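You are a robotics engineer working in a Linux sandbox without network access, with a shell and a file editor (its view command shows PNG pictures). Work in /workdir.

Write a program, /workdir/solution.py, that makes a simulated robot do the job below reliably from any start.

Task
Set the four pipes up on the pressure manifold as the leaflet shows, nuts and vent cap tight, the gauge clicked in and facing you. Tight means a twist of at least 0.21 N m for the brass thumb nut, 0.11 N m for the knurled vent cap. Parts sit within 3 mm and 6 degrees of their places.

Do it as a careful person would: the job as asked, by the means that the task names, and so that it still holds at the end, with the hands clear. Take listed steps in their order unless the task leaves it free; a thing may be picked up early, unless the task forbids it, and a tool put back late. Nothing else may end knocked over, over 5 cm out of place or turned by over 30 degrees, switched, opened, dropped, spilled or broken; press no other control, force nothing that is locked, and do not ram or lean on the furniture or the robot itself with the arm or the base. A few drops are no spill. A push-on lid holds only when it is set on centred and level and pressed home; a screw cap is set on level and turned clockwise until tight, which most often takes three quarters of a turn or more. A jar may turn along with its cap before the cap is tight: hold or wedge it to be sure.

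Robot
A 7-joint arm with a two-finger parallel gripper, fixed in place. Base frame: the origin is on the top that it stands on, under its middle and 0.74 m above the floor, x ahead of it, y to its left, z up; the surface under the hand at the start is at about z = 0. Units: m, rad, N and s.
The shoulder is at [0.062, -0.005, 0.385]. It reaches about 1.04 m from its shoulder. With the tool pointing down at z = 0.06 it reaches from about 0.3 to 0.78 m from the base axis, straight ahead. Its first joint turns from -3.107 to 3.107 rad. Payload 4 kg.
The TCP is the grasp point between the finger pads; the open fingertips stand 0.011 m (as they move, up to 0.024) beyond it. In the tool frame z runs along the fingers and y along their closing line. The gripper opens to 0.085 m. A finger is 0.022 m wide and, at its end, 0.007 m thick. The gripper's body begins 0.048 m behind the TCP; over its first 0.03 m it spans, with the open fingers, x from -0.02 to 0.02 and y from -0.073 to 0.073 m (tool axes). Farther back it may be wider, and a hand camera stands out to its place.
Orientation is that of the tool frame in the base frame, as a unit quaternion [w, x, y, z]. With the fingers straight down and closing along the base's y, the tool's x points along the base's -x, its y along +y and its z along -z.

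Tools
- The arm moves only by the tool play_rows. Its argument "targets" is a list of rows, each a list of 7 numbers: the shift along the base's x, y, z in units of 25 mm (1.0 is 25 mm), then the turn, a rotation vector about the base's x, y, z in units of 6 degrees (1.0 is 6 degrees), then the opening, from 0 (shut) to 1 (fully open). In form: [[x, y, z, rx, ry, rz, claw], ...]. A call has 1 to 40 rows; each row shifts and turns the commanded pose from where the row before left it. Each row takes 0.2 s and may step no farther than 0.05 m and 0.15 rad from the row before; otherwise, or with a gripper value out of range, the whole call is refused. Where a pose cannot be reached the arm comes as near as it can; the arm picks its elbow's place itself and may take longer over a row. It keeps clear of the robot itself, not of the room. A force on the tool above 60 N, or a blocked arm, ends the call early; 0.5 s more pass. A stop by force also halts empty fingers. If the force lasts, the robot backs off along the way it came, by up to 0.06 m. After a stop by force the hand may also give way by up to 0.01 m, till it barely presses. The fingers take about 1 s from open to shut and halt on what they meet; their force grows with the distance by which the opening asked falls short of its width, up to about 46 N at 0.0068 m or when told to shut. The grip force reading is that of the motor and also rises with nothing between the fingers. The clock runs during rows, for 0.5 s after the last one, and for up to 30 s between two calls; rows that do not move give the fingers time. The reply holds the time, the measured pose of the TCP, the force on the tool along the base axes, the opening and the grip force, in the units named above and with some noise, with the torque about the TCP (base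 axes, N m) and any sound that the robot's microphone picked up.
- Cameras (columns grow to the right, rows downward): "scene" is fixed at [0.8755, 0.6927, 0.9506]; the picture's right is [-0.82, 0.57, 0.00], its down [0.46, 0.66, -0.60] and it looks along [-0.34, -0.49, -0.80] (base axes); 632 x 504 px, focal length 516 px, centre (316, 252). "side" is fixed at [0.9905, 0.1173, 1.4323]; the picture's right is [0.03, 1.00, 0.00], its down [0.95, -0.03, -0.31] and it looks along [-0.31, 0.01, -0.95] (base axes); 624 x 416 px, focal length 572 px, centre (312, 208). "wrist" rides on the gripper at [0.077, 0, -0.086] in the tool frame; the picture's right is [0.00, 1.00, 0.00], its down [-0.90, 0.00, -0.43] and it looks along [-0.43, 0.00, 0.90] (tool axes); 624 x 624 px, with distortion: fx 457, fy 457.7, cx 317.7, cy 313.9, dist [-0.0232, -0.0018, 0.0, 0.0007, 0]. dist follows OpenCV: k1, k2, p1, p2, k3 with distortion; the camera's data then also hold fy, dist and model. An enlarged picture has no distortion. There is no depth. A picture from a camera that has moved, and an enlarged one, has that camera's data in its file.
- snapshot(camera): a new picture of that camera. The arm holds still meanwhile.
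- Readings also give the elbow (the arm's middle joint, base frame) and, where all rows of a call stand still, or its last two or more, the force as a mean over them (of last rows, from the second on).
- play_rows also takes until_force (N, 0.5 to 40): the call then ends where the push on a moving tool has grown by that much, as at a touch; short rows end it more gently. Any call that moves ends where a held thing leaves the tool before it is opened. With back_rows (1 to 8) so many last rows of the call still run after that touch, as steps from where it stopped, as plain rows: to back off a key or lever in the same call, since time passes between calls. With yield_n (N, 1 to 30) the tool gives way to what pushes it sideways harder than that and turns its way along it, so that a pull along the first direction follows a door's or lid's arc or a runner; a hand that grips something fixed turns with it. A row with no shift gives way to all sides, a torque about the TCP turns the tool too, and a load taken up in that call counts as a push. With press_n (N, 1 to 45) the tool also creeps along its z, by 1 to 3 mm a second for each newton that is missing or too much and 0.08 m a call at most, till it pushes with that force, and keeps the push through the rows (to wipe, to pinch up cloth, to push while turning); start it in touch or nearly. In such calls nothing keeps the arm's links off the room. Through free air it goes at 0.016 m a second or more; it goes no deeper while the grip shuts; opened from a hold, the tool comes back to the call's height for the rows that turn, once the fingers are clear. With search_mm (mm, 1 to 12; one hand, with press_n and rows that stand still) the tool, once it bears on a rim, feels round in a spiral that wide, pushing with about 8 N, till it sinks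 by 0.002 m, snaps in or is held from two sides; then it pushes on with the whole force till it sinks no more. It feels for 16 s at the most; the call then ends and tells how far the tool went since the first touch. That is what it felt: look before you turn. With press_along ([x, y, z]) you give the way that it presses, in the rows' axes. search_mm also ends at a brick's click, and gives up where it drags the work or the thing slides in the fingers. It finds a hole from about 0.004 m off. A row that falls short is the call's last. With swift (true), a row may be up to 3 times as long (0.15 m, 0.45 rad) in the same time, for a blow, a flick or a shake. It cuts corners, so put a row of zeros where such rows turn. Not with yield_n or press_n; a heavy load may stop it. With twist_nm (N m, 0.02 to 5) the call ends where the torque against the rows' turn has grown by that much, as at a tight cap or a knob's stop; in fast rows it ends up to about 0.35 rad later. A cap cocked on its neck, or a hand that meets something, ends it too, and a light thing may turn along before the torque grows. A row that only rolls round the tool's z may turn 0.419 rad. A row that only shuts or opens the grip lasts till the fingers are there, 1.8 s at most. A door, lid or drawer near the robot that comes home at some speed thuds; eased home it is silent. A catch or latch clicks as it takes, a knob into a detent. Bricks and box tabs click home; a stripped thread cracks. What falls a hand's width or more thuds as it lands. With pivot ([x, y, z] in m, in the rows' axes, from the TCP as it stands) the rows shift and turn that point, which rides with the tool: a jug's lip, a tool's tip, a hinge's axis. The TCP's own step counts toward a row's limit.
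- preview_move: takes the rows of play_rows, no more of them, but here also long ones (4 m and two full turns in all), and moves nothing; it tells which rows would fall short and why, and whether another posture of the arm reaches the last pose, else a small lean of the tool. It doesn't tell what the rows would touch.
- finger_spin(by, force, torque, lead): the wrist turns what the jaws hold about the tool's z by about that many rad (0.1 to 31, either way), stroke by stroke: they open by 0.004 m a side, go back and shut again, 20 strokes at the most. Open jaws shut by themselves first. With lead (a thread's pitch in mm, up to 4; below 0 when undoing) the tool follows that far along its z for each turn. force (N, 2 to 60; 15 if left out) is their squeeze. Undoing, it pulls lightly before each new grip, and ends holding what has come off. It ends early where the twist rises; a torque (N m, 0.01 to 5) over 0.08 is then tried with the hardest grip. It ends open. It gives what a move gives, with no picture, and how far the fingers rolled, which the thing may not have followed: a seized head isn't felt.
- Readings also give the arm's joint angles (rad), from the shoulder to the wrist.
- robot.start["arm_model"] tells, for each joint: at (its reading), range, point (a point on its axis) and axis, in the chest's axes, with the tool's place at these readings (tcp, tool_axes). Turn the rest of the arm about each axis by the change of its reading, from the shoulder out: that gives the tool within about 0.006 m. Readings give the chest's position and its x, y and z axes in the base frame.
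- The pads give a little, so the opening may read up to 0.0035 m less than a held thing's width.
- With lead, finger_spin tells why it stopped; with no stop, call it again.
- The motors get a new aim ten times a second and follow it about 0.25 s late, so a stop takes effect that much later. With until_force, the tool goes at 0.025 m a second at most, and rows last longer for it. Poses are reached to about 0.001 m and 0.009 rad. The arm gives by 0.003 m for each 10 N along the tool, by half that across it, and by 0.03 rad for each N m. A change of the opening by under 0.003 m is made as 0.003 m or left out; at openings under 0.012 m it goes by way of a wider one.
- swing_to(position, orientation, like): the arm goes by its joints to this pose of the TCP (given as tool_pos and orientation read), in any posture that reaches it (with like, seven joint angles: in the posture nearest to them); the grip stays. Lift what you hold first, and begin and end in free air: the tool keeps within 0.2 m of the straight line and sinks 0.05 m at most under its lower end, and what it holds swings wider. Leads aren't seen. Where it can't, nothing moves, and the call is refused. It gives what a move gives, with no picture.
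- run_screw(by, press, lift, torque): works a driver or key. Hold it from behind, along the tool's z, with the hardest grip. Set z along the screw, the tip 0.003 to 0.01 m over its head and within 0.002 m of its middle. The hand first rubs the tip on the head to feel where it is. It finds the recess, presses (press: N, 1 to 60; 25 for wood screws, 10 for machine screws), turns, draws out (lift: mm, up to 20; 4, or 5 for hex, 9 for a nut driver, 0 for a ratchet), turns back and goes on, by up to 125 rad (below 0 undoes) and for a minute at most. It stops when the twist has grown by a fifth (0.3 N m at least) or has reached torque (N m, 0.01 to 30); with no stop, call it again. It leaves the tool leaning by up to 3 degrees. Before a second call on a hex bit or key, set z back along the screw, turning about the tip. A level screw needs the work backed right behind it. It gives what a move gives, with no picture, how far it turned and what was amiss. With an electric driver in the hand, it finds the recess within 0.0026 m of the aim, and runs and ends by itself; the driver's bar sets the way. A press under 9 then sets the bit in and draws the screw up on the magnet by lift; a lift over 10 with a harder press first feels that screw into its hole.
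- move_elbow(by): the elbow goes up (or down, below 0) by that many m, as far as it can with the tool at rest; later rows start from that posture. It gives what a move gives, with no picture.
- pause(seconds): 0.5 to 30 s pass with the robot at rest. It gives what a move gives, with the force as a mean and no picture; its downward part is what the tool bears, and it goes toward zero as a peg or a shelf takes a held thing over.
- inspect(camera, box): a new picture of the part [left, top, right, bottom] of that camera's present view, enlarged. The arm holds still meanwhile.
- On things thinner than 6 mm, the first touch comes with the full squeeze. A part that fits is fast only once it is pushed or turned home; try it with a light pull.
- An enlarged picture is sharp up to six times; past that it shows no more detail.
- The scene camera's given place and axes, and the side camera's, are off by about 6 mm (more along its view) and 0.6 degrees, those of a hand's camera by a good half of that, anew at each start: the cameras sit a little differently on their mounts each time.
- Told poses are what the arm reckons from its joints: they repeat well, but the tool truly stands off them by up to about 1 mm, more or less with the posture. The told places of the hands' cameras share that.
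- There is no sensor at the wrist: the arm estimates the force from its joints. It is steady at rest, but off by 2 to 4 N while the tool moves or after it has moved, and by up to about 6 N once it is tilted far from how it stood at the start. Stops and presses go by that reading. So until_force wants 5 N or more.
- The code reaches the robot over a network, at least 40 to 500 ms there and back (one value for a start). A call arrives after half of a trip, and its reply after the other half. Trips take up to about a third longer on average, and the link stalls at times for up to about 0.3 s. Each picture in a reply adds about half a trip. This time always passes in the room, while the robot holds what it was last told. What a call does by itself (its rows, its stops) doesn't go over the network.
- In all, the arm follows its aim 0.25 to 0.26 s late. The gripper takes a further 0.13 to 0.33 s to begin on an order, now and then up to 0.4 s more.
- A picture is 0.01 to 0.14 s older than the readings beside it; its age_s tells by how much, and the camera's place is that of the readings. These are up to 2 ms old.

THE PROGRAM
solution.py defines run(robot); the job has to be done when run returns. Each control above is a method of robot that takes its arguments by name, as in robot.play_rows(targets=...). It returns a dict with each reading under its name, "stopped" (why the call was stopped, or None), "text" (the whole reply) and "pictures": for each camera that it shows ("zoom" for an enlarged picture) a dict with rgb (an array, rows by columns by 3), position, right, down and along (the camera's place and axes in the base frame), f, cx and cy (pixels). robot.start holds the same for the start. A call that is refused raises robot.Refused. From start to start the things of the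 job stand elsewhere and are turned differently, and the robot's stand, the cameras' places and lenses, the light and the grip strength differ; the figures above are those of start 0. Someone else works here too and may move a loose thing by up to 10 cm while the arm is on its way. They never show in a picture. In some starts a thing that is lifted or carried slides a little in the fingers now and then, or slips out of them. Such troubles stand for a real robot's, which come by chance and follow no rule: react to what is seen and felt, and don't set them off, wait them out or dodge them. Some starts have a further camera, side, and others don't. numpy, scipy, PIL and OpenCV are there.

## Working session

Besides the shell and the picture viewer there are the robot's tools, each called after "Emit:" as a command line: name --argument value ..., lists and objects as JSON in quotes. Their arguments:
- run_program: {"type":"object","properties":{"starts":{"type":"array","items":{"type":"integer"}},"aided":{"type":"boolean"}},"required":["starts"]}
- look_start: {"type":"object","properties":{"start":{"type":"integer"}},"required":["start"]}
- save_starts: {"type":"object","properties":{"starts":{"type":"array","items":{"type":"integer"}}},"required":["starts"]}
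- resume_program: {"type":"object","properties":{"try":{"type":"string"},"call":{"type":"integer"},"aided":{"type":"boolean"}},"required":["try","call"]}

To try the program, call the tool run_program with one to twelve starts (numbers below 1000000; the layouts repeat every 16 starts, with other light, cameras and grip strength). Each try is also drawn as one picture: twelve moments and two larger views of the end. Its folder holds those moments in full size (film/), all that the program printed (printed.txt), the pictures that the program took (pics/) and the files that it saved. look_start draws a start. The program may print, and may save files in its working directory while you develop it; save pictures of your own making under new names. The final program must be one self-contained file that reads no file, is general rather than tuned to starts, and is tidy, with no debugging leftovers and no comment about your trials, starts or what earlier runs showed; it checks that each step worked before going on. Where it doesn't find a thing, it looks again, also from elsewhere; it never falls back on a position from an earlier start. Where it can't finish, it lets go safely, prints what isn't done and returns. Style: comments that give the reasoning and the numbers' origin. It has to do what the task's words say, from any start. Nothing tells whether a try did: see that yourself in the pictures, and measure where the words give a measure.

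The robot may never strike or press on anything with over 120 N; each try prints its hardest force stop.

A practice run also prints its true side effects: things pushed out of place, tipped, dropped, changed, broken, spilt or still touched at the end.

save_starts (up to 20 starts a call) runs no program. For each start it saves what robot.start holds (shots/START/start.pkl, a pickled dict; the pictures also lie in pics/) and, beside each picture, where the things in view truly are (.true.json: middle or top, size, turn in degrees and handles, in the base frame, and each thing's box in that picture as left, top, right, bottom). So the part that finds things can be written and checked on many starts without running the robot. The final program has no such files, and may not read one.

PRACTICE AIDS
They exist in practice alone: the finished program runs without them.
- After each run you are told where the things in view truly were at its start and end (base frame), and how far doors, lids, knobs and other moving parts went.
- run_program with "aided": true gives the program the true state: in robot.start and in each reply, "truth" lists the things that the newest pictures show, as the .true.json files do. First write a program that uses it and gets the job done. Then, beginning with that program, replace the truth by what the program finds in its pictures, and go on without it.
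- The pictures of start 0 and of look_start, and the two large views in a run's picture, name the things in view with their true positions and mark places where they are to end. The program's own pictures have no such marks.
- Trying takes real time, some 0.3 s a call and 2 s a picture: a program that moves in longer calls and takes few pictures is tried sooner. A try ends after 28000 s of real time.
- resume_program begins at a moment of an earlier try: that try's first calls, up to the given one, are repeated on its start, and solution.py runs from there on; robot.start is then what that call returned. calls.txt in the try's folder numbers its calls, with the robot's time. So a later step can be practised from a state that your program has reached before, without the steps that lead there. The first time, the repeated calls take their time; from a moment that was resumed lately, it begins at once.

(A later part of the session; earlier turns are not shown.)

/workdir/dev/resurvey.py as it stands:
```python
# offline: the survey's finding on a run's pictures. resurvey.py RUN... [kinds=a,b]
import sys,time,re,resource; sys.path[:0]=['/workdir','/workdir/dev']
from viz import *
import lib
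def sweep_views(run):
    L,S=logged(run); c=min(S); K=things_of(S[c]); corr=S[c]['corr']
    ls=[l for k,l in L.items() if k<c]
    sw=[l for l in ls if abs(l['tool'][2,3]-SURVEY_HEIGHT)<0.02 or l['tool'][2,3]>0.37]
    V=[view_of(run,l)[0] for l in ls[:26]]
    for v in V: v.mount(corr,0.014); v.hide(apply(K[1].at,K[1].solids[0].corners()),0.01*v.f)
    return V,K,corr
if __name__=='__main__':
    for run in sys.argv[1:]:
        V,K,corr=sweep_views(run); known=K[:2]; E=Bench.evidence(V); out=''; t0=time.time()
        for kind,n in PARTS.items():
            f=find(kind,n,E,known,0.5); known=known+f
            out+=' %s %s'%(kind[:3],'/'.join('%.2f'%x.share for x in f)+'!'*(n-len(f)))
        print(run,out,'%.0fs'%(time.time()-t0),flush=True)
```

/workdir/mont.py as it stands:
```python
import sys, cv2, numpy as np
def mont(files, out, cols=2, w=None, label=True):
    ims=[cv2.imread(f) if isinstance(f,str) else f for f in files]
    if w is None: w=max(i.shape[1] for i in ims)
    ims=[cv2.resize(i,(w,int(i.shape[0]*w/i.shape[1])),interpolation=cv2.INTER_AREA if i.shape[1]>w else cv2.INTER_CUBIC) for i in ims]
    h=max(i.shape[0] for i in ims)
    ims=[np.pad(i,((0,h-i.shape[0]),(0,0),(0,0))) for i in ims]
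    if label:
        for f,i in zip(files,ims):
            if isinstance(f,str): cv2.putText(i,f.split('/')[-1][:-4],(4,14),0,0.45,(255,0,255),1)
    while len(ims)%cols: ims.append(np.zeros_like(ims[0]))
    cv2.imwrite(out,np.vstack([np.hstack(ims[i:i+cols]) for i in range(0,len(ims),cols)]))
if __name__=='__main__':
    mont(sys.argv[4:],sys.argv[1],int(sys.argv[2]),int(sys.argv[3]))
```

```bash
cd /workdir; cat dev/resurvey2.py; cat dev/viz.py; head -40 runs/047_start73/dev.txt; head -30 runs/047_start76/dev.txt
```

```text
# offline: the survey's finding on runs' pictures, against the true places
import sys,time; sys.path[:0]=['/workdir','/workdir/dev']
from resurvey import *
for run in sys.argv[1:]:
    V,K,corr=sweep_views(run); known=K[:2]; E=Bench.evidence(V); out=''; t0=time.time()
    for kind,n in PARTS.items():
        f=find(kind,n,E,known,0.5); known=known+f
        d=[min([np.linalg.norm(x.centre()-k.centre()) for k in K if k.kind==kind] or [9]) for x in f]
        if f: out+=' %s %.2f/%.2f'%(kind[:3],min(x.share for x in f),min(x.support for x in f))
        out+='!'*(n-len(f))+''.join(' <%s %.0f>'%((x.centre()*1e3).round().tolist(),1e3*e) for x,e in zip(f,d) if e>0.004)
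        if kind in ('black pipe','gauge'):
            g=find(kind,1,E,known,0.5)
            if g: out+=' (next %.2f/%.2f %s)'%(g[0].share,g[0].support,(g[0].centre()[:2]*1e3).round().tolist())
    print(run.replace('start',''),out,'r %.2f'%min(np.hypot(*k.centre()[:2]) for k in known[:1]+known[2:]),'%.0fs'%(time.time()-t0),flush=True)
import sys; sys.path[:0]=['/workdir','/workdir/dev']
from lib import *
from mont import mont
def draw(view,things,others=(),scale=1,crop=None):
    im=cv2.resize(view.rgb[:,:,::-1],None,fx=scale,fy=scale,interpolation=cv2.INTER_CUBIC)
    for t in things:
        try: p,px,n,w,c=outline_in(view,t,[o for o in others if o is not t])
        except Exception as e: continue
        for u in px: cv2.circle(im,tuple(np.round(((u+0.5)*scale-0.5)*16).astype(int)),12,(255,0,255),-1,cv2.LINE_AA,4)
    if crop is not None:
        u=(view.project(crop[0][None])[0]*scale).astype(int); r=int(crop[1]*view.f/apply(view.back,crop[0])[2]*scale)
        im=np.pad(im,((2*r,2*r),(2*r,2*r),(0,0))); u=np.clip(u,-r,im.shape[0]-3*r)
        im=im[u[1]+r:u[1]+3*r,u[0]+r:u[0]+3*r]
    return im
def warp(v,img,o,ex,ey,shape):
    lens=np.array([[v.f,0,v.centre[0]],[0,v.f,v.centre[1]],[0,0,1]])@v.back[:3]
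    G=np.r_[np.c_[ex,ey,o],[[0,0,1]]]
    return cv2.warpPerspective(img,lens@G,shape,flags=cv2.INTER_LINEAR|cv2.WARP_INVERSE_MAP)
def ortho(V,T,w,h,c=0.0005,grid=0.02):
    """mean of views on the xy plane of T, centred; x right, y up"""
    sh=(int(w/c),int(h/c)); o=apply(T,np.array([-w/2,h/2,0])); S=0;N=0
    for v in V:
        f=warp(v,v.free,o,T[:3,0]*c,-T[:3,1]*c,sh)[...,None]/255.; S=S+warp(v,v.rgb,o,T[:3,0]*c,-T[:3,1]*c,sh)*f; N=N+f
    im=np.ascontiguousarray(np.clip(S/(N+1e-6)*1.1,0,255)[:,:,::-1].astype(np.uint8))
    for k in range(-20,21):
        for j in range(-20,21):
            cv2.circle(im,(int(round((w/2+k*grid)/c)),int(round((h/2+j*grid)/c))),2 if k%5==0 and j%5==0 else 1,(0,0,255) if k==0 or j==0 else (0,255,0),-1)
    return im
import pickle
def load(run):
    D=pickle.load(open('/workdir/runs/%s/log.pkl'%run,'rb')); V=[]
    for l in D['log']:
        v=View(l['pic'],l['tool'],l['w'],l['white']); v.mount(D['corr'],0.014); v.tag=l['tag']; V.append(v)
    return V,[Thing(k,a) for k,a in D['things']],D
import json,glob
from PIL import Image
def logged(run):
    D=pickle.load(open('/workdir/runs/%s/log.pkl'%run,'rb')); F=sorted(glob.glob('/workdir/runs/%s/pics/*_zoom.json'%run),key=lambda f:int(f.split('/')[-1].split('_')[0]))
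    n=len(D['log']); eye=(D['log'][-1]['tool']@LENS)[:3,3]; eye0=(D['log'][0]['tool']@LENS)[:3,3]
    pos=lambda f:np.array(json.load(open(f))['position'])
    off=min(range(len(F)-n+1),key=lambda o:np.linalg.norm(pos(F[o+n-1])-eye)+np.linalg.norm(pos(F[o])-eye0))
    for l,f in zip(D['log'],F[off:]): l['file']=f[:-5]
    return {l['call']:l for l in D['log']},D['states']
def things_of(st):
    K=[]
    for k,a,s in st['things']: t=Thing(k,np.array(a)); t.seated=s; K.append(t)
    return K
def view_of(run,l):
    f=l['file']; p=json.load(open(f+'.json')); p['rgb']=np.array(Image.open(f+'.png').convert('RGB'))
    v=View(p,l['tool'],l['w'],l['white']); v.mount(l['corr'],0.014)
    K=things_of(l['state']); h=l['state']['held']
    return v,K,h and Thing(h[0],l['tool']@h[1])
[183 183s] >> Looking round: the manifold or the leaflet is nowhere to be seen; trying again.
[183 183s] RECOVER held None w 85.3 tool [-34.0, 714.0, 360.0]
[393 467s] found 21 True manifold z 1.1
[393 467s]    manifold off 0.5 sup 0.54
[393 467s] == survey (real 631 cpu 92 rss 455)
[402 479s] examined gasket [394.9, -285.4, 21.6] tilt 0.3 err [-0.1, -0.4, -0.4] tilt 0
[410 507s]   pushed, opening 52.0
[419 516s]   track gasket tray [1.1, 1.1] -0.41 sup 0.92
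[419 516s] examined gasket [426.1, -277.9, 16.7] tilt 21.5 err [0.1, -0.9, 0.7] tilt 21
[419 516s]   plan gasket lean 9 gap 7.0 > lean 30 goal
[428 530s]   in hand gasket w 4.8 moved [-0.5, 0.6, -0.8] [-0.1, -0.5, -0.0] sup 0.76
[433 545s]   in hand gasket w 4.8 moved [-0.3, -0.4, 0.0] [-0.1, 0.2, -0.0] sup 0.76
[434 545s]   track manifold [0.3, 0.4] 0.02 sup 0.76
[443 555s]   hanging [0.5, 12.7] tilt 4.1 err [0.5, -0.5, 1.2] tilt 14
[444 560s]   UNWOUND [-0.43, 0.32, -0.3, 1.69, 0.28, 0.37, 0.26]
[449 570s]   track manifold [0.4, -0.3] -0.01 sup 0.76
[453 576s]   hanging [0.5, 0.7] tilt 0.1 err [0.8, -0.8, 0.3] tilt 0
[453 576s] == gasket on port 1 (real 800 cpu 97 rss 455)
[463 588s] examined gasket [466.9, -284.2, 22.0] tilt 0.1 err [-0.1, -0.2, 0.0] tilt 0
[474 618s]   pushed, opening 52.0
[484 628s]   track gasket tray [0.7, 0.2] -0.16 sup 0.88
[484 628s] examined gasket [496.8, -279.8, 17.2] tilt 23.8 err [-0.2, -0.8, 0.2] tilt 24
[484 628s]   plan gasket lean 8 gap 7.0 > lean 30 goal
[493 643s]   in hand gasket w 5.4 moved [-0.6, 0.7, -0.8] [-0.1, -0.4, -0.0] sup 0.84
[498 656s]   in hand gasket w 5.4 moved [-0.5, -0.4, -0.1] [-0.0, 0.1, -0.0] sup 0.75
[499 656s]   track manifold [-0.7, 0.6] -0.03 sup 0.69
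[508 666s]   hanging [0.4, 13.6] tilt 7.1 err [0.2, -0.4, 1.1] tilt 15
[513 675s]   track manifold [0.3, -0.5] -0.01 sup 0.66
[521 686s]   hanging [0.6, 0.3] tilt 0.4 err [0.2, -0.9, -0.1] tilt 0
[521 686s] == gasket on port 2 (real 964 cpu 102 rss 455)
[529 695s] examined gasket [537.1, -284.4, 21.7] tilt 0.3 err [0.1, -0.4, -0.3] tilt 0
[541 727s]   pushed, opening 52.0
[551 739s]   track gasket tray [0.5, 0.7] -0.17 sup 0.84
[551 739s] examined gasket [567.6, -279.3, 16.8] tilt 22.9 err [-0.4, -0.3, -0.2] tilt 23
[551 739s]   plan gasket lean 14 gap 7.0 > lean 30 goal
[560 753s]   in hand gasket w 5.1 moved [0.0, 0.7, -0.8] [-0.1, -0.9, -0.1] sup 0.75
[565 763s]   in hand gasket w 5.1 moved [-0.5, -0.7, -0.0] [-0.0, 0.5, -0.0] sup 0.84
[566 763s]   track manifold [0.2, -0.2] -0.03 sup 0.59
[575 774s]   hanging [0.4, 13.1] tilt 5.4 err [0.6, -0.2, 0.7] tilt 16
[579 781s]   track manifold [0.2, 0.3] -0.02 sup 0.65
[184 224s] >> Looking round: the manifold or the leaflet is nowhere to be seen; trying again.
[184 224s] RECOVER held None w 85.2 tool [-34.0, 714.0, 361.0]
[393 537s] found 21 True manifold z 1.0
[393 537s]    manifold off 0.6 sup 0.57
[393 537s] == survey (real 681 cpu 95 rss 472)
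[402 550s] examined gasket [394.8, 14.3, 21.9] tilt 0.2 err [-0.2, -0.7, -0.1] tilt 0
[414 583s]   pushed, opening 52.0
[423 594s]   track gasket tray [-0.3, -0.9] 0.2 sup 0.92
[423 594s] examined gasket [393.5, -16.2, 16.4] tilt 22.4 err [-0.5, -0.2, 0.4] tilt 22
[423 594s]   plan gasket lean 12 gap 7.0 > lean 30 goal
[438 619s]   in hand gasket w 5.6 moved [-0.4, 0.8, -0.9] [-0.1, -0.7, -0.1] sup 0.79
[443 632s]   in hand gasket w 5.6 moved [-0.8, 0.1, -0.5] [-0.1, -0.5, -0.0] sup 0.74
[444 632s]   track manifold [-0.2, 0.1] 0.03 sup 0.73
[450 640s]   hanging [0.5, 13.4] tilt 6.4 err [-0.7, -0.7, 0.9] tilt 15
[455 657s]   track manifold [0.5, 0.4] 0.04 sup 0.70
[463 670s]   hanging [0.2, 0.5] tilt 0.6 err [0.5, -0.3, -0.0] tilt 0
[463 670s] == gasket on port 1 (real 855 cpu 99 rss 472)
[472 683s]   track gasket tray [-0.3, 0.8] -0.12 sup 0.92
[472 683s] examined gasket [464.3, 13.8, 22.0] tilt 0.2 err [0.3, -0.2, 0.0] tilt 0
[484 718s]   pushed, opening 52.0
[494 730s]   track gasket tray [0.8, -1.9] 0.13 sup 0.92
[494 730s] examined gasket [459.5, -16.8, 16.8] tilt 23.2 err [-0.5, -0.8, -0.2] tilt 23
[494 730s]   plan gasket lean 8 gap 7.0 > lean 30 goal
[508 754s]   in hand gasket w 4.8 moved [-1.4, 0.9, -2.2] [-0.1, -2.3, -0.1] sup 0.75
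[512 765s]   in hand gasket w 4.8 moved [-0.7, -0.5, -0.6] [-0.1, -0.3, -0.1] sup 0.74
[513 765s]   track manifold [-0.5, -0.0] -0.04 sup 0.58
[522 778s]   hanging [0.0, 0.1] tilt 5.5 err [-0.1, -0.4, -0.4] tilt 0
[527 788s]   track manifold [0.6, -0.7] -0.01 sup 0.74
[533 799s]   hanging [0.6, 0.4] tilt 0.6 err [0.2, -0.6, -0.1] tilt 0
[533 799s] == gasket on port 2 (real 1028 cpu 105 rss 472)
```

```bash
cd /workdir; cat dev/resurvey.py; cat src/40_search.py; cat dev/log.py | head -120
```

```text
# offline: the survey's finding on a run's pictures. resurvey.py RUN... [kinds=a,b]
import sys,time,re,resource; sys.path[:0]=['/workdir','/workdir/dev']
from viz import *
import lib
def sweep_views(run):
    L,S=logged(run); c=min(S); K=things_of(S[c]); corr=S[c]['corr']
    ls=[l for k,l in L.items() if k<c]
    sw=[l for l in ls if abs(l['tool'][2,3]-SURVEY_HEIGHT)<0.02 or l['tool'][2,3]>0.37]
    V=[view_of(run,l)[0] for l in ls[:26]]
    for v in V: v.mount(corr,0.014); v.hide(apply(K[1].at,K[1].solids[0].corners()),0.01*v.f)
    return V,K,corr
if __name__=='__main__':
    for run in sys.argv[1:]:
        V,K,corr=sweep_views(run); known=K[:2]; E=Bench.evidence(V); out=''; t0=time.time()
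        for kind,n in PARTS.items():
            f=find(kind,n,E,known,0.5); known=known+f
            out+=' %s %s'%(kind[:3],'/'.join('%.2f'%x.share for x in f)+'!'*(n-len(f)))
        print(run,out,'%.0fs'%(time.time()-t0),flush=True)
# ---------------------------------------------------------------------------
# Finding things
# ---------------------------------------------------------------------------

TRAY_TOP = 8 * MM
# The table, a tray, and the pegs' ledges, which are as high as the manifold's block.
FLOORS = (0, TRAY_TOP, 20 * MM)
# How each kind may lie: tilts (degrees), the number of headings to try for a
# tilted or oblong one, and the heights of what may bear it.
RESTS = {"leaflet": ([0], 120, [0]), "manifold": ([0], 120, [0]), "yoke": ([0], 120, FLOORS),
         "gasket": ([0, 25, 55, 80], 12, FLOORS), "stopper": ([0, 61, 139], 12, FLOORS),
         "nut": ([0, 45, 90, 135, 180], 8, FLOORS), "cap": ([0, 45, 90, 180], 8, FLOORS), "gauge": ([90, -90], 18, FLOORS)}
RESTS.update({pipe: ([0, 90], 48, FLOORS) for pipe in PIPES})
OBLONG = ("leaflet", "manifold", "yoke", "gauge")
# The robot's stand is black and reaches about this far from its axis. The arm can't grip there.
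STAND = 0.22
CELL, LAYER, LAYERS = 3 * MM, 4 * MM, 30


def resting(thing, rot, x, y, floor):
    """The thing turned by rot, its centre over x, y, lying on a floor."""
    turned = thing.placed(pose(rot=rot))
    centre = turned.centre()
    return thing.placed(pose((x - centre[0], y - centre[1], floor - turned.corners()[:, 2].min()), rot))


@functools.lru_cache(None)
def stencils(kind):
    """Each way that the kind may lie, at x = y = 0, with voxels to test for each
    of its colours: their indices and weights, plus within it, minus around it."""
    tilts, headings, floors = RESTS[kind]
    model, found = Thing(kind, np.eye(4)), []
    for tilt, floor in itertools.product(tilts, floors):
        round_one = tilt % 180 == 0 and kind not in OBLONG
        for yaw in np.linspace(0, 2 * np.pi, 1 if round_one else headings, endpoint=False):
            thing = resting(model, turn(UP * yaw) @ turn((np.radians(tilt), 0, 0)), 0, 0, floor)
            parts = {}
            for colour in thing.colours:
                xy, top, under = thing.only(colour).columns(CELL)
                inner = np.vstack([np.c_[xy, under + share * (top - under)] for share in (0.3, 0.7)])
                ring = np.vstack([inner + (a * CELL, b * CELL, 0) for a, b in ((2, 0), (-2, 0), (0, 2), (0, -2))])
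                ring = ring[cKDTree(xy).query(ring[:, :2])[0] > 1.2 * CELL]
                inner, ring = (p[::len(p) // 70 + 1] for p in (inner, ring))
                parts[colour] = (np.round(np.r_[inner, ring] / (CELL, CELL, LAYER)).astype(int),
                                 np.r_[np.full(len(inner), 1 / len(inner)), np.full(len(ring), -0.7 / len(ring))])
            found.append((thing, parts))
    return found


class Evidence:
    """For each voxel over the table and each colour: the share of the views of
    that voxel that show the colour there. Only a real body gets it from all of
    them; colours on the floor or the shelves fall on different voxels."""

    def __init__(self, views, low, high):
        self.views, self.low = views, np.array(low, float)
        self.shape = tuple(np.ceil((np.array(high) - low) / CELL).astype(int))
        self.volumes = {}
        self.count = np.stack([np.uint8(np.maximum(layer / 255, 1.7) * 4) for layer in self.cast(view.free for view in views)], -1)

    def cast(self, maps):
        """Layer by layer, the sum of the views' maps as they fall on the voxels."""
        maps = [cv2.GaussianBlur(image, (0, 0), 0.002 * view.f) for view, image in zip(self.views, maps)]
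        for k in range(LAYERS):
            total = np.zeros(self.shape, np.float32)
            grid = np.array([[0, CELL, self.low[0]], [CELL, 0, self.low[1]], [0, 0, k * LAYER], [0, 0, 1]])
            for view, image in zip(self.views, maps):
                lens = np.array([[view.f, 0, view.centre[0]], [0, view.f, view.centre[1]], [0, 0, 1]]) @ view.back[:3]
                total += cv2.warpPerspective(image, lens @ grid, self.shape[::-1], flags=cv2.INTER_LINEAR | cv2.WARP_INVERSE_MAP)
            yield total

    def volume(self, colour):
        """The shares for one colour, as bytes."""
        if colour not in self.volumes:
            votes = self.cast(view.colour(colour) & view.free for view in self.views)
            self.volumes = dict(list(self.volumes.items())[-2:])
            self.volumes[colour] = np.stack([np.uint8(np.minimum(4 * layer / self.count[..., k], 255))
                                             for k, layer in enumerate(votes)], -1)
        return self.volumes[colour]

    def unexplained(self, colour, others):
        """The volume of a colour, less what lies in or under known things of that colour."""
        volume = self.volume(colour).copy()
        for other in others:
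            if colour in other.colours and other.kind in (*PARTS, "manifold"):
                xy, top, _ = other.only(colour).columns(CELL)
                cells = np.round((xy - self.low) / CELL + 1e-6).astype(int)
                within = ((cells >= 0) & (cells < self.shape)).all(axis=1)
                volume[tuple(cells[within].T)] *= np.arange(LAYERS) * LAYER > top[within, None] + LAYER
        return volume

    def guesses(self, kind, spots, tries, others):
        """The likeliest `spots` places of the kind, each with up to `tries` poses."""
        ways = stencils(kind)
        margin = 2 * int(ways[0][0].radius / CELL) + 6
        volumes = {colour: np.pad(self.unexplained(colour, others), ((margin, margin), (margin, margin), (0, 0))) for colour in ways[0][1]}
        main = min(volumes, key=lambda colour: colour not in HUES)
        tinted = [np.argwhere(layer > 0.45 * 255) for layer in np.moveaxis(volumes[main], 2, 0)]
        strides = np.array(volumes[main].strides) // volumes[main].itemsize
        pool = []
        for k, (_, parts) in enumerate(ways):
            # Only places that put one of two inner voxels on its colour are worth a test.
            inner = parts[main][0][parts[main][1] > 0]
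            bases = np.unique(np.concatenate([(tinted[z] - (x, y)) @ strides[:2]
                                              for x, y, z in inner[[len(inner) // 5, -len(inner) // 3]]]))
            scores = sum(volumes[colour].ravel()[bases + offset] * weight for colour, (voxels, weights) in parts.items()
                         for offset, weight in zip(voxels @ strides, weights)) / (255 * len(parts))
            cells = np.c_[bases // strides[0], bases % strides[0] // strides[1]] - margin
            pool.append(np.c_[scores, np.full(len(bases), k), self.low + CELL * cells][scores > 0.25])
        pool = np.vstack(pool)
        pool = pool[np.hypot(*pool[:, 2:].T) > STAND]
        pool, found = pool[np.argsort(-pool[:, 0])], []
        while len(pool) and len(found) < spots:
            near = np.hypot(*(pool[:, 2:] - pool[0, 2:]).T) < max(0.02, 0.6 * ways[0][0].radius)
            chosen = []
            for _, k, x, y in pool[near][np.sort(np.unique(pool[near, 1], return_index=True)[1])]:
                thing = ways[int(k)][0]
                if len(chosen) < tries and all(differs(kind, thing.at, other.at) for other in chosen):
                    chosen.append(thing.placed(shifted(thing.at, (x, y, 0))))
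            found.append(chosen)
            pool = pool[~near]
        return found


def differs(kind, a, b):
    """Whether two poses are turned so differently that one fit won't serve for both."""
    axis = 0 if kind in OBLONG else 2
    angle = angle_between(a[:3, axis], b[:3, axis])
    return min(angle, np.pi - angle if kind in (*PIPES, "yoke") else np.pi) > np.radians(35 if axis else 15)


def best_views(views, thing, count=6):
    """The views that show most of a thing's colours, and from nearest."""
    points = apply(thing.at, np.vstack([solid.corners()[::3] for solid in thing.solids if solid.colour in thing.colours]))
    merits = [view.sees(points).mean() / np.linalg.norm(view.eye - points.mean(axis=0)) for view in views]
    return [views[k] for k in np.argsort(merits)[::-1][:count] if merits[k] > 0.3]


def freedom(kind):
    return STANDING if kind in ("leaflet", *BASES) else FREE


def merit(thing):
    """Of two fits that are about as good, the upright one is the likelier."""
    return thing.share + 1.5 * thing.support + 0.08 * (tilt_of(thing.at) < 0.2)


def find(kind, count, evidence, others, sure=0.6):
    """Up to `count` things of the kind, beside the others that are known."""
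    candidates = []
    for guesses in evidence.guesses(kind, 2 * count + 6, 2 if kind in ("leaflet", "manifold", "yoke") else 5, others) if count else ():
        views = best_views(evidence.views, guesses[0])
        if len(views) < 2 or all(likeness(guess, views, others) < 0.1 for guess in guesses[:5 if kind == "gauge" else 2]):
            continue
        if kind == "yoke":
            # Its long sides hardly tell where along them it lies.
            guesses = [guess.placed(guess.at @ spot(x)) for guess in guesses[:1] for x in range(-40, 41, 10)]
        fits = [fit(guess, views, others, freedom(kind)) for guess in guesses]
        # Any deep shadow fills a black thing's silhouette, but it doesn't have its edges.
        fits = [thing for thing in fits if thing.support > 0.3 or "black" not in thing.colours]
        candidates += [(thing, views) for thing in fits if -4 * MM < thing.corners()[:, 2].min() < 0.03]
    found = []
    while candidates and len(found) < count:
        for thing, views in candidates:
            thing.share = likeness(thing, views, others + found)
        best = max((thing for thing, _ in candidates), key=merit)
        if best.share < sure:
            break
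        found.append(best)
        candidates = [c for c in candidates if np.linalg.norm(c[0].centre() - found[-1].centre()) > 0.02]
    return found


def find_tray(kind, row, offset, views, others):
    """A tray, from the pose of the row of parts that lies `offset` along its y."""
    fits = []
    for yaw in heading(row[:3, 0]) + np.radians([0, 180, -10, 10, 170, 190]):
        guess = Thing(kind, flat_pose(*row[:2, 3], 0, yaw) @ spot(0, -offset))
        some = best_views(views, guess)
        thing = fit(guess, some, others, STANDING * 3, (25, 15, 8, 4, 2, 1.5))
        fits.append((likeness(thing, some, others) + thing.support - 5 * abs(
            apply(inverse(thing.at), row[:3, 3])[1] - offset * MM), thing))
    return max(fits, key=lambda pair: pair[0])[1]


def read_order(leaflet, views):
    """The pipes in the order in which the leaflet's large drawing shows them."""
    shown = np.zeros((4, 4))
    for k, at in enumerate(DRAWN_PIPES):
        points = apply(leaflet.at @ at, np.outer(np.arange(-9, 10, 3) * MM, (0, 1, 0)))
        for view in best_views(views, leaflet):
            pixels = view.project(points[view.sees(points)])
            shown[k] += [sample(view.colour(colour), pixels).sum() for colour in PIPES.values()]
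    order = max(itertools.permutations(range(4)), key=lambda order: np.sqrt(shown[range(4), order]).sum())
    return [list(PIPES)[k] for k in order]
# ---- dev logging ----
import pickle,time
LOG=[]; MOVES=[]; CALLS=[0]
import resource; T0=time.time()
DEV=open('dev.txt','w'); _print=print
def P(*a): _print('[%d %.0fs]'%(CALLS[0],CLOCK[0]),*a,file=DEV,flush=True)
def print(*a): P('>>',*a); _print('[%d]'%CALLS[0],' '.join(map(str,a))[:130])
CLOCK=[0]; TRUTH={}
def mm(v,d=1): return np.round(np.asarray(v)*1e3,d).tolist()
def dg(v,d=1): return np.round(np.degrees(v),d).tolist()
def instrument(b,first=0):
    CALLS[0]=first
    call=b.arm.call
    def call2(name,**k):
        r=call(name,**k); CALLS[0]+=1; CLOCK[0]=r.get('clock',CLOCK[0])
        MOVES.append((CALLS[0],name,b.arm.tool,b.arm.width,b.arm.force,b.arm.torque,b.arm.joints,{x:y for x,y in k.items() if x!='targets'},len(k.get('targets',[]))))
        if r.get('truth'): TRUTH['now']=r['truth']; watch(b,r['truth'])
        if r.get('stopped') and not (QUIET[0] and 'torque grew' in r['stopped']): P('  STOP',r['stopped'].replace('stopped in ','').replace('the force on the tool changed by as much as was asked','force').replace('the torque grew by the amount asked','twist').split(';')[0][:90],'F',np.round(b.arm.force,1).tolist())
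        snd=r.get('sound') or r.get('sounds') or r.get('heard')
        if snd: P('  SOUND',[(k,v) for k,v in r.items() if v is snd]); b.arm.heard+='' if r.get('heard') else str(snd)
        return r
    b.arm.call=call2
    snap=b.snap
    def snap2(*a,**k):
        v=snap(*a,**k); LOG.append(dict(call=CALLS[0],tool=v.tool,w=v.width,white=v.white,q=b.arm.joints,corr=b.correction,state=state(b))); return v
    b.snap=snap2
def state(b): return dict(things=[(t.kind,t.at,t.seated) for t in b.things],held=b.held and (b.held.kind,b.held.at),corr=b.correction,table=b.table is not None and cv2.convexHull(np.float32(b.table))[:,0],white=b.whole.white,opening=b.arm.opening,aim=b.arm.aim)
STATES={}
def checkpoint(b,name):
    STATES[CALLS[0]]=state(b); P('==',name,'(real %.0f cpu %.0f rss %d)'%(time.time()-T0,time.process_time(),resource.getrusage(0).ru_maxrss/1024))
def restore(b,st):
    b.things=[]
    for k,a,s in st['things']: t=Thing(k,np.array(a)); t.seated=s; b.things.append(t)
    b.held=st['held'] and Thing(st['held'][0],np.array(st['held'][1])); b.correction=np.array(st['corr']); b.table=np.array(st['table']); b.whole.white=np.float32(st['white']); b.arm.opening=st['opening']; b.arm.aim=np.array(st['aim'])
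def save(): pickle.dump(dict(log=LOG,states=STATES,moves=MOVES),open('log.pkl','wb'))
def err(t):
    tt=[x for x in TRUTH.get('now') or [] if t.kind.split()[0] in x['name']]
    if not tt: return ''
    x=min(tt,key=lambda x:np.linalg.norm(x['centre']-t.centre())); return 'err %s tilt %s'%(mm(t.centre()-x['centre']),x.get('tilt'))
def wrap_method(cls,name,after):
    f=getattr(cls,name)
    def g(self,*a,**k):
        r=f(self,*a,**k); after(self,r,*a); return r
    setattr(cls,name,g)
_fit=fit; LASTFIT=[None]
def fit(*a,**k):
    r=_fit(*a,**k); LASTFIT[0]=r; return r
wrap_method(Bench,'examine',lambda b,r,t,*a:P('examined',t.kind,mm(t.centre()),'tilt',dg(tilt_of(t.at)),err(t)))
wrap_method(Bench,'find_near',lambda b,r,t:P('FIND NEAR',r,t.kind,mm(t.centre()),'tilt',dg(tilt_of(t.at)),err(t)))
wrap_method(Bench,'seek',lambda b,t,*a:P('SOUGHT',t.kind,mm(t.centre()),'tilt',dg(tilt_of(t.at)),err(t)))
wrap_method(Job,'review',lambda b,r:P('reviewed; undone',[s.name for s in b.undone() if s.part]))
_measure=Bench.measure
def measure(b,t,*a):
    r=_measure(b,t,*a)
    if not r: P('  NOT THERE',t.kind,mm(t.centre()),err(t))
    return r
Bench.measure=measure
WATCH={}
def watch(b,r):
    # reports loose things whose true place jumps while they are not in the hand
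    for x in r:
        k=x['name']; c=np.array(x['centre']); old=WATCH.setdefault(k,[])
        if not any(np.linalg.norm(c-o)<0.006 for o in old):
            if SURVEYED[0] and np.linalg.norm(c-b.arm.tool[:3,3])>0.06 and not (b.held and b.held.kind.split()[0] in k): P('  TRUTH new place',k,mm(c,0),'tilt',x.get('tilt'))
            old.append(c)
SURVEYED=[False]
_lih=Hands.look_in_hand
def lih(self):
    a=self.held.placed(self.held.at); _lih(self); h=self.held
    P('  in hand',h.kind,'w',mm(self.arm.width),'moved',mm(h.centre()-a.centre()),dg(turn_of(h.at[:3,:3]@a.at[:3,:3].T)),'sup %.2f'%h.support)
Hands.look_in_hand=lih
_track=Bench.track
def track(self,t,v,*k):
    a=t.at; r=_track(self,t,v,*k)
    if t.kind=='manifold' or np.abs(t.at-a).max()>0.002: P('  track',t.kind,mm((t.at-a)[:2,3]),dg(wrap(heading(t.at[:3,0])-heading(a[:3,0])),2),'sup %.2f'%r)
    return r
Bench.track=track
_plan=plan
def plan(t,*a):
    r=_plan(t,*a)
    P('  plan',t.kind,r and 'lean %.0f gap %.1f > lean %.0f %s'%(180-dg(tilt_of(r[0].tool)),(r[0].opening-width_of(t.kind))*500,180-dg(tilt_of(r[1].tool)),'goal' if r[2] else 'station %s tilt %.0f'%(mm(r[1].at[:3,3],0),dg(tilt_of(r[1].at))))); return r
def begin(robot):
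    if RESUME:
        st=dict(robot.pause(seconds=0.5)); st['pictures']=robot.snapshot(camera='wrist')['pictures']; st['arm_model']={'at': [0.40771, 0.60755, 0.90984, 1.53659, -0.4962, 1.24267, -2.56459], 'range': [[-3.05433, 3.05433], [-2.19911, 2.19911], [-3.05433, 3.05433], [0.03491, 2.53073], [-3.05433, 3.05433], [-2.04204, 2.04204], [-3.05433, 3.05433]], 'point': [[0.06, 0.0, -0.1283], [0.0621, -0.0049, 0.0], [0.1749, 0.0368, 0.1728], [0.2874, 0.0897, 0.3426], [0.455, -0.0128, 0.2726], [0.5391, -0.0674, 0.2385], [0.5392, -0.0672, 0.0711]], 'axis': [[0.0, 0.0, 1.0], [-0.3965, 0.918, 0.0], [-0.524, -0.2263, -0.8211], [0.3516, 0.8206, -0.4506], [-0.7932, 0.5168, 0.3221], [0.5459, 0.8378, 0.0002], [-0.0002, -0.0001, 1.0]], 'slides': [False, False, False, False, False, False, False], 'tcp': [0.5392, -0.0672, -0.071], 'tool_axes': [[-1.0, 0.0005, -0.0002], [0.0005, 1.0, 0.0001], [0.0002, 0.0001, -1.0]]}; robot.start=st
    b=Job(robot); instrument(b,RESUME[0]+2 if RESUME else 0)
    if RESUME: restore(b,RESUME[1])
    return b
def _wrung(b,t,part,*a):
    m=[m for m in MOVES if 'twist_nm' in m[7]][-1]
    if t is not None or VERBOSE[0]: P('   stroke',t and round(t,2),'T',np.round(m[5],2).tolist(),'F',np.round(m[4],1).tolist(),'w',mm(m[3]),'z',mm(m[2][2,3]))
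wrap_method(Job,'wring',_wrung)
def _sighted(b,s,part,place):
    if part.kind in THREADS: P('  sight',part.kind,s and (mm(b.offset(s,place)[:2]),'sup %.2f'%s.support,err(s)))
wrap_method(Job,'sight',_sighted)
wrap_method(Job,'hanging',lambda b,r,g,place:P('  hanging',mm(b.offset(g,place)[:2]),'tilt',dg(b.offset(g,place)[2]),err(g)))
wrap_method(Bench,'unwind',lambda b,r:P('  UNWOUND',np.round(b.arm.joints,2).tolist()))
wrap_method(Job,'push',lambda b,r,g,p:P('  pushed, opening',mm(p.opening)))
VERBOSE=[False]; QUIET=[False]
_confirm=Job.confirm
def confirm(b,part,place):
    try: _confirm(b,part,place)
    finally:
        s=LASTFIT[0]; a,o,t=b.offset(s,place); P('  confirm',part.kind,'aside',mm(a),'over',mm(o),'turned',dg(t),'sup %.2f'%s.support,err(s))
Job.confirm=confirm
ORDER=list(PIPES)
_assemble=Job.assemble
def assemble(b,step):
    r=_assemble(b,step); step.part.move(b.nearest(step.part,step.place)); step.part.seated=True; checkpoint(b,step.name); save(); return r
Job.assemble=assemble
_recover=Job.recover
def recover(b):
    P('RECOVER held',b.held and b.held.kind,'w',mm(b.arm.width),'tool',mm(b.arm.tool[:3,3],0)); _recover(b)
Job.recover=recover
def prepare(b):
    if not RESUME:
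        b.prepare(); P('found',len(b.things),[s.kind for s in b.steps[4:8]]==ORDER,'manifold z',mm(b.one('manifold').at[2,3]))
        for t in b.things:
            if 'tray' in t.kind or t.kind=='manifold':
                o=[c for k,v in WATCH.items() if t.kind.split()[-1] in k for c in v]
                if o: P('  ',t.kind,'off',mm(min(np.linalg.norm((c-t.centre())[:2]) for c in o)),'sup %.2f'%getattr(t,'support',0))
```

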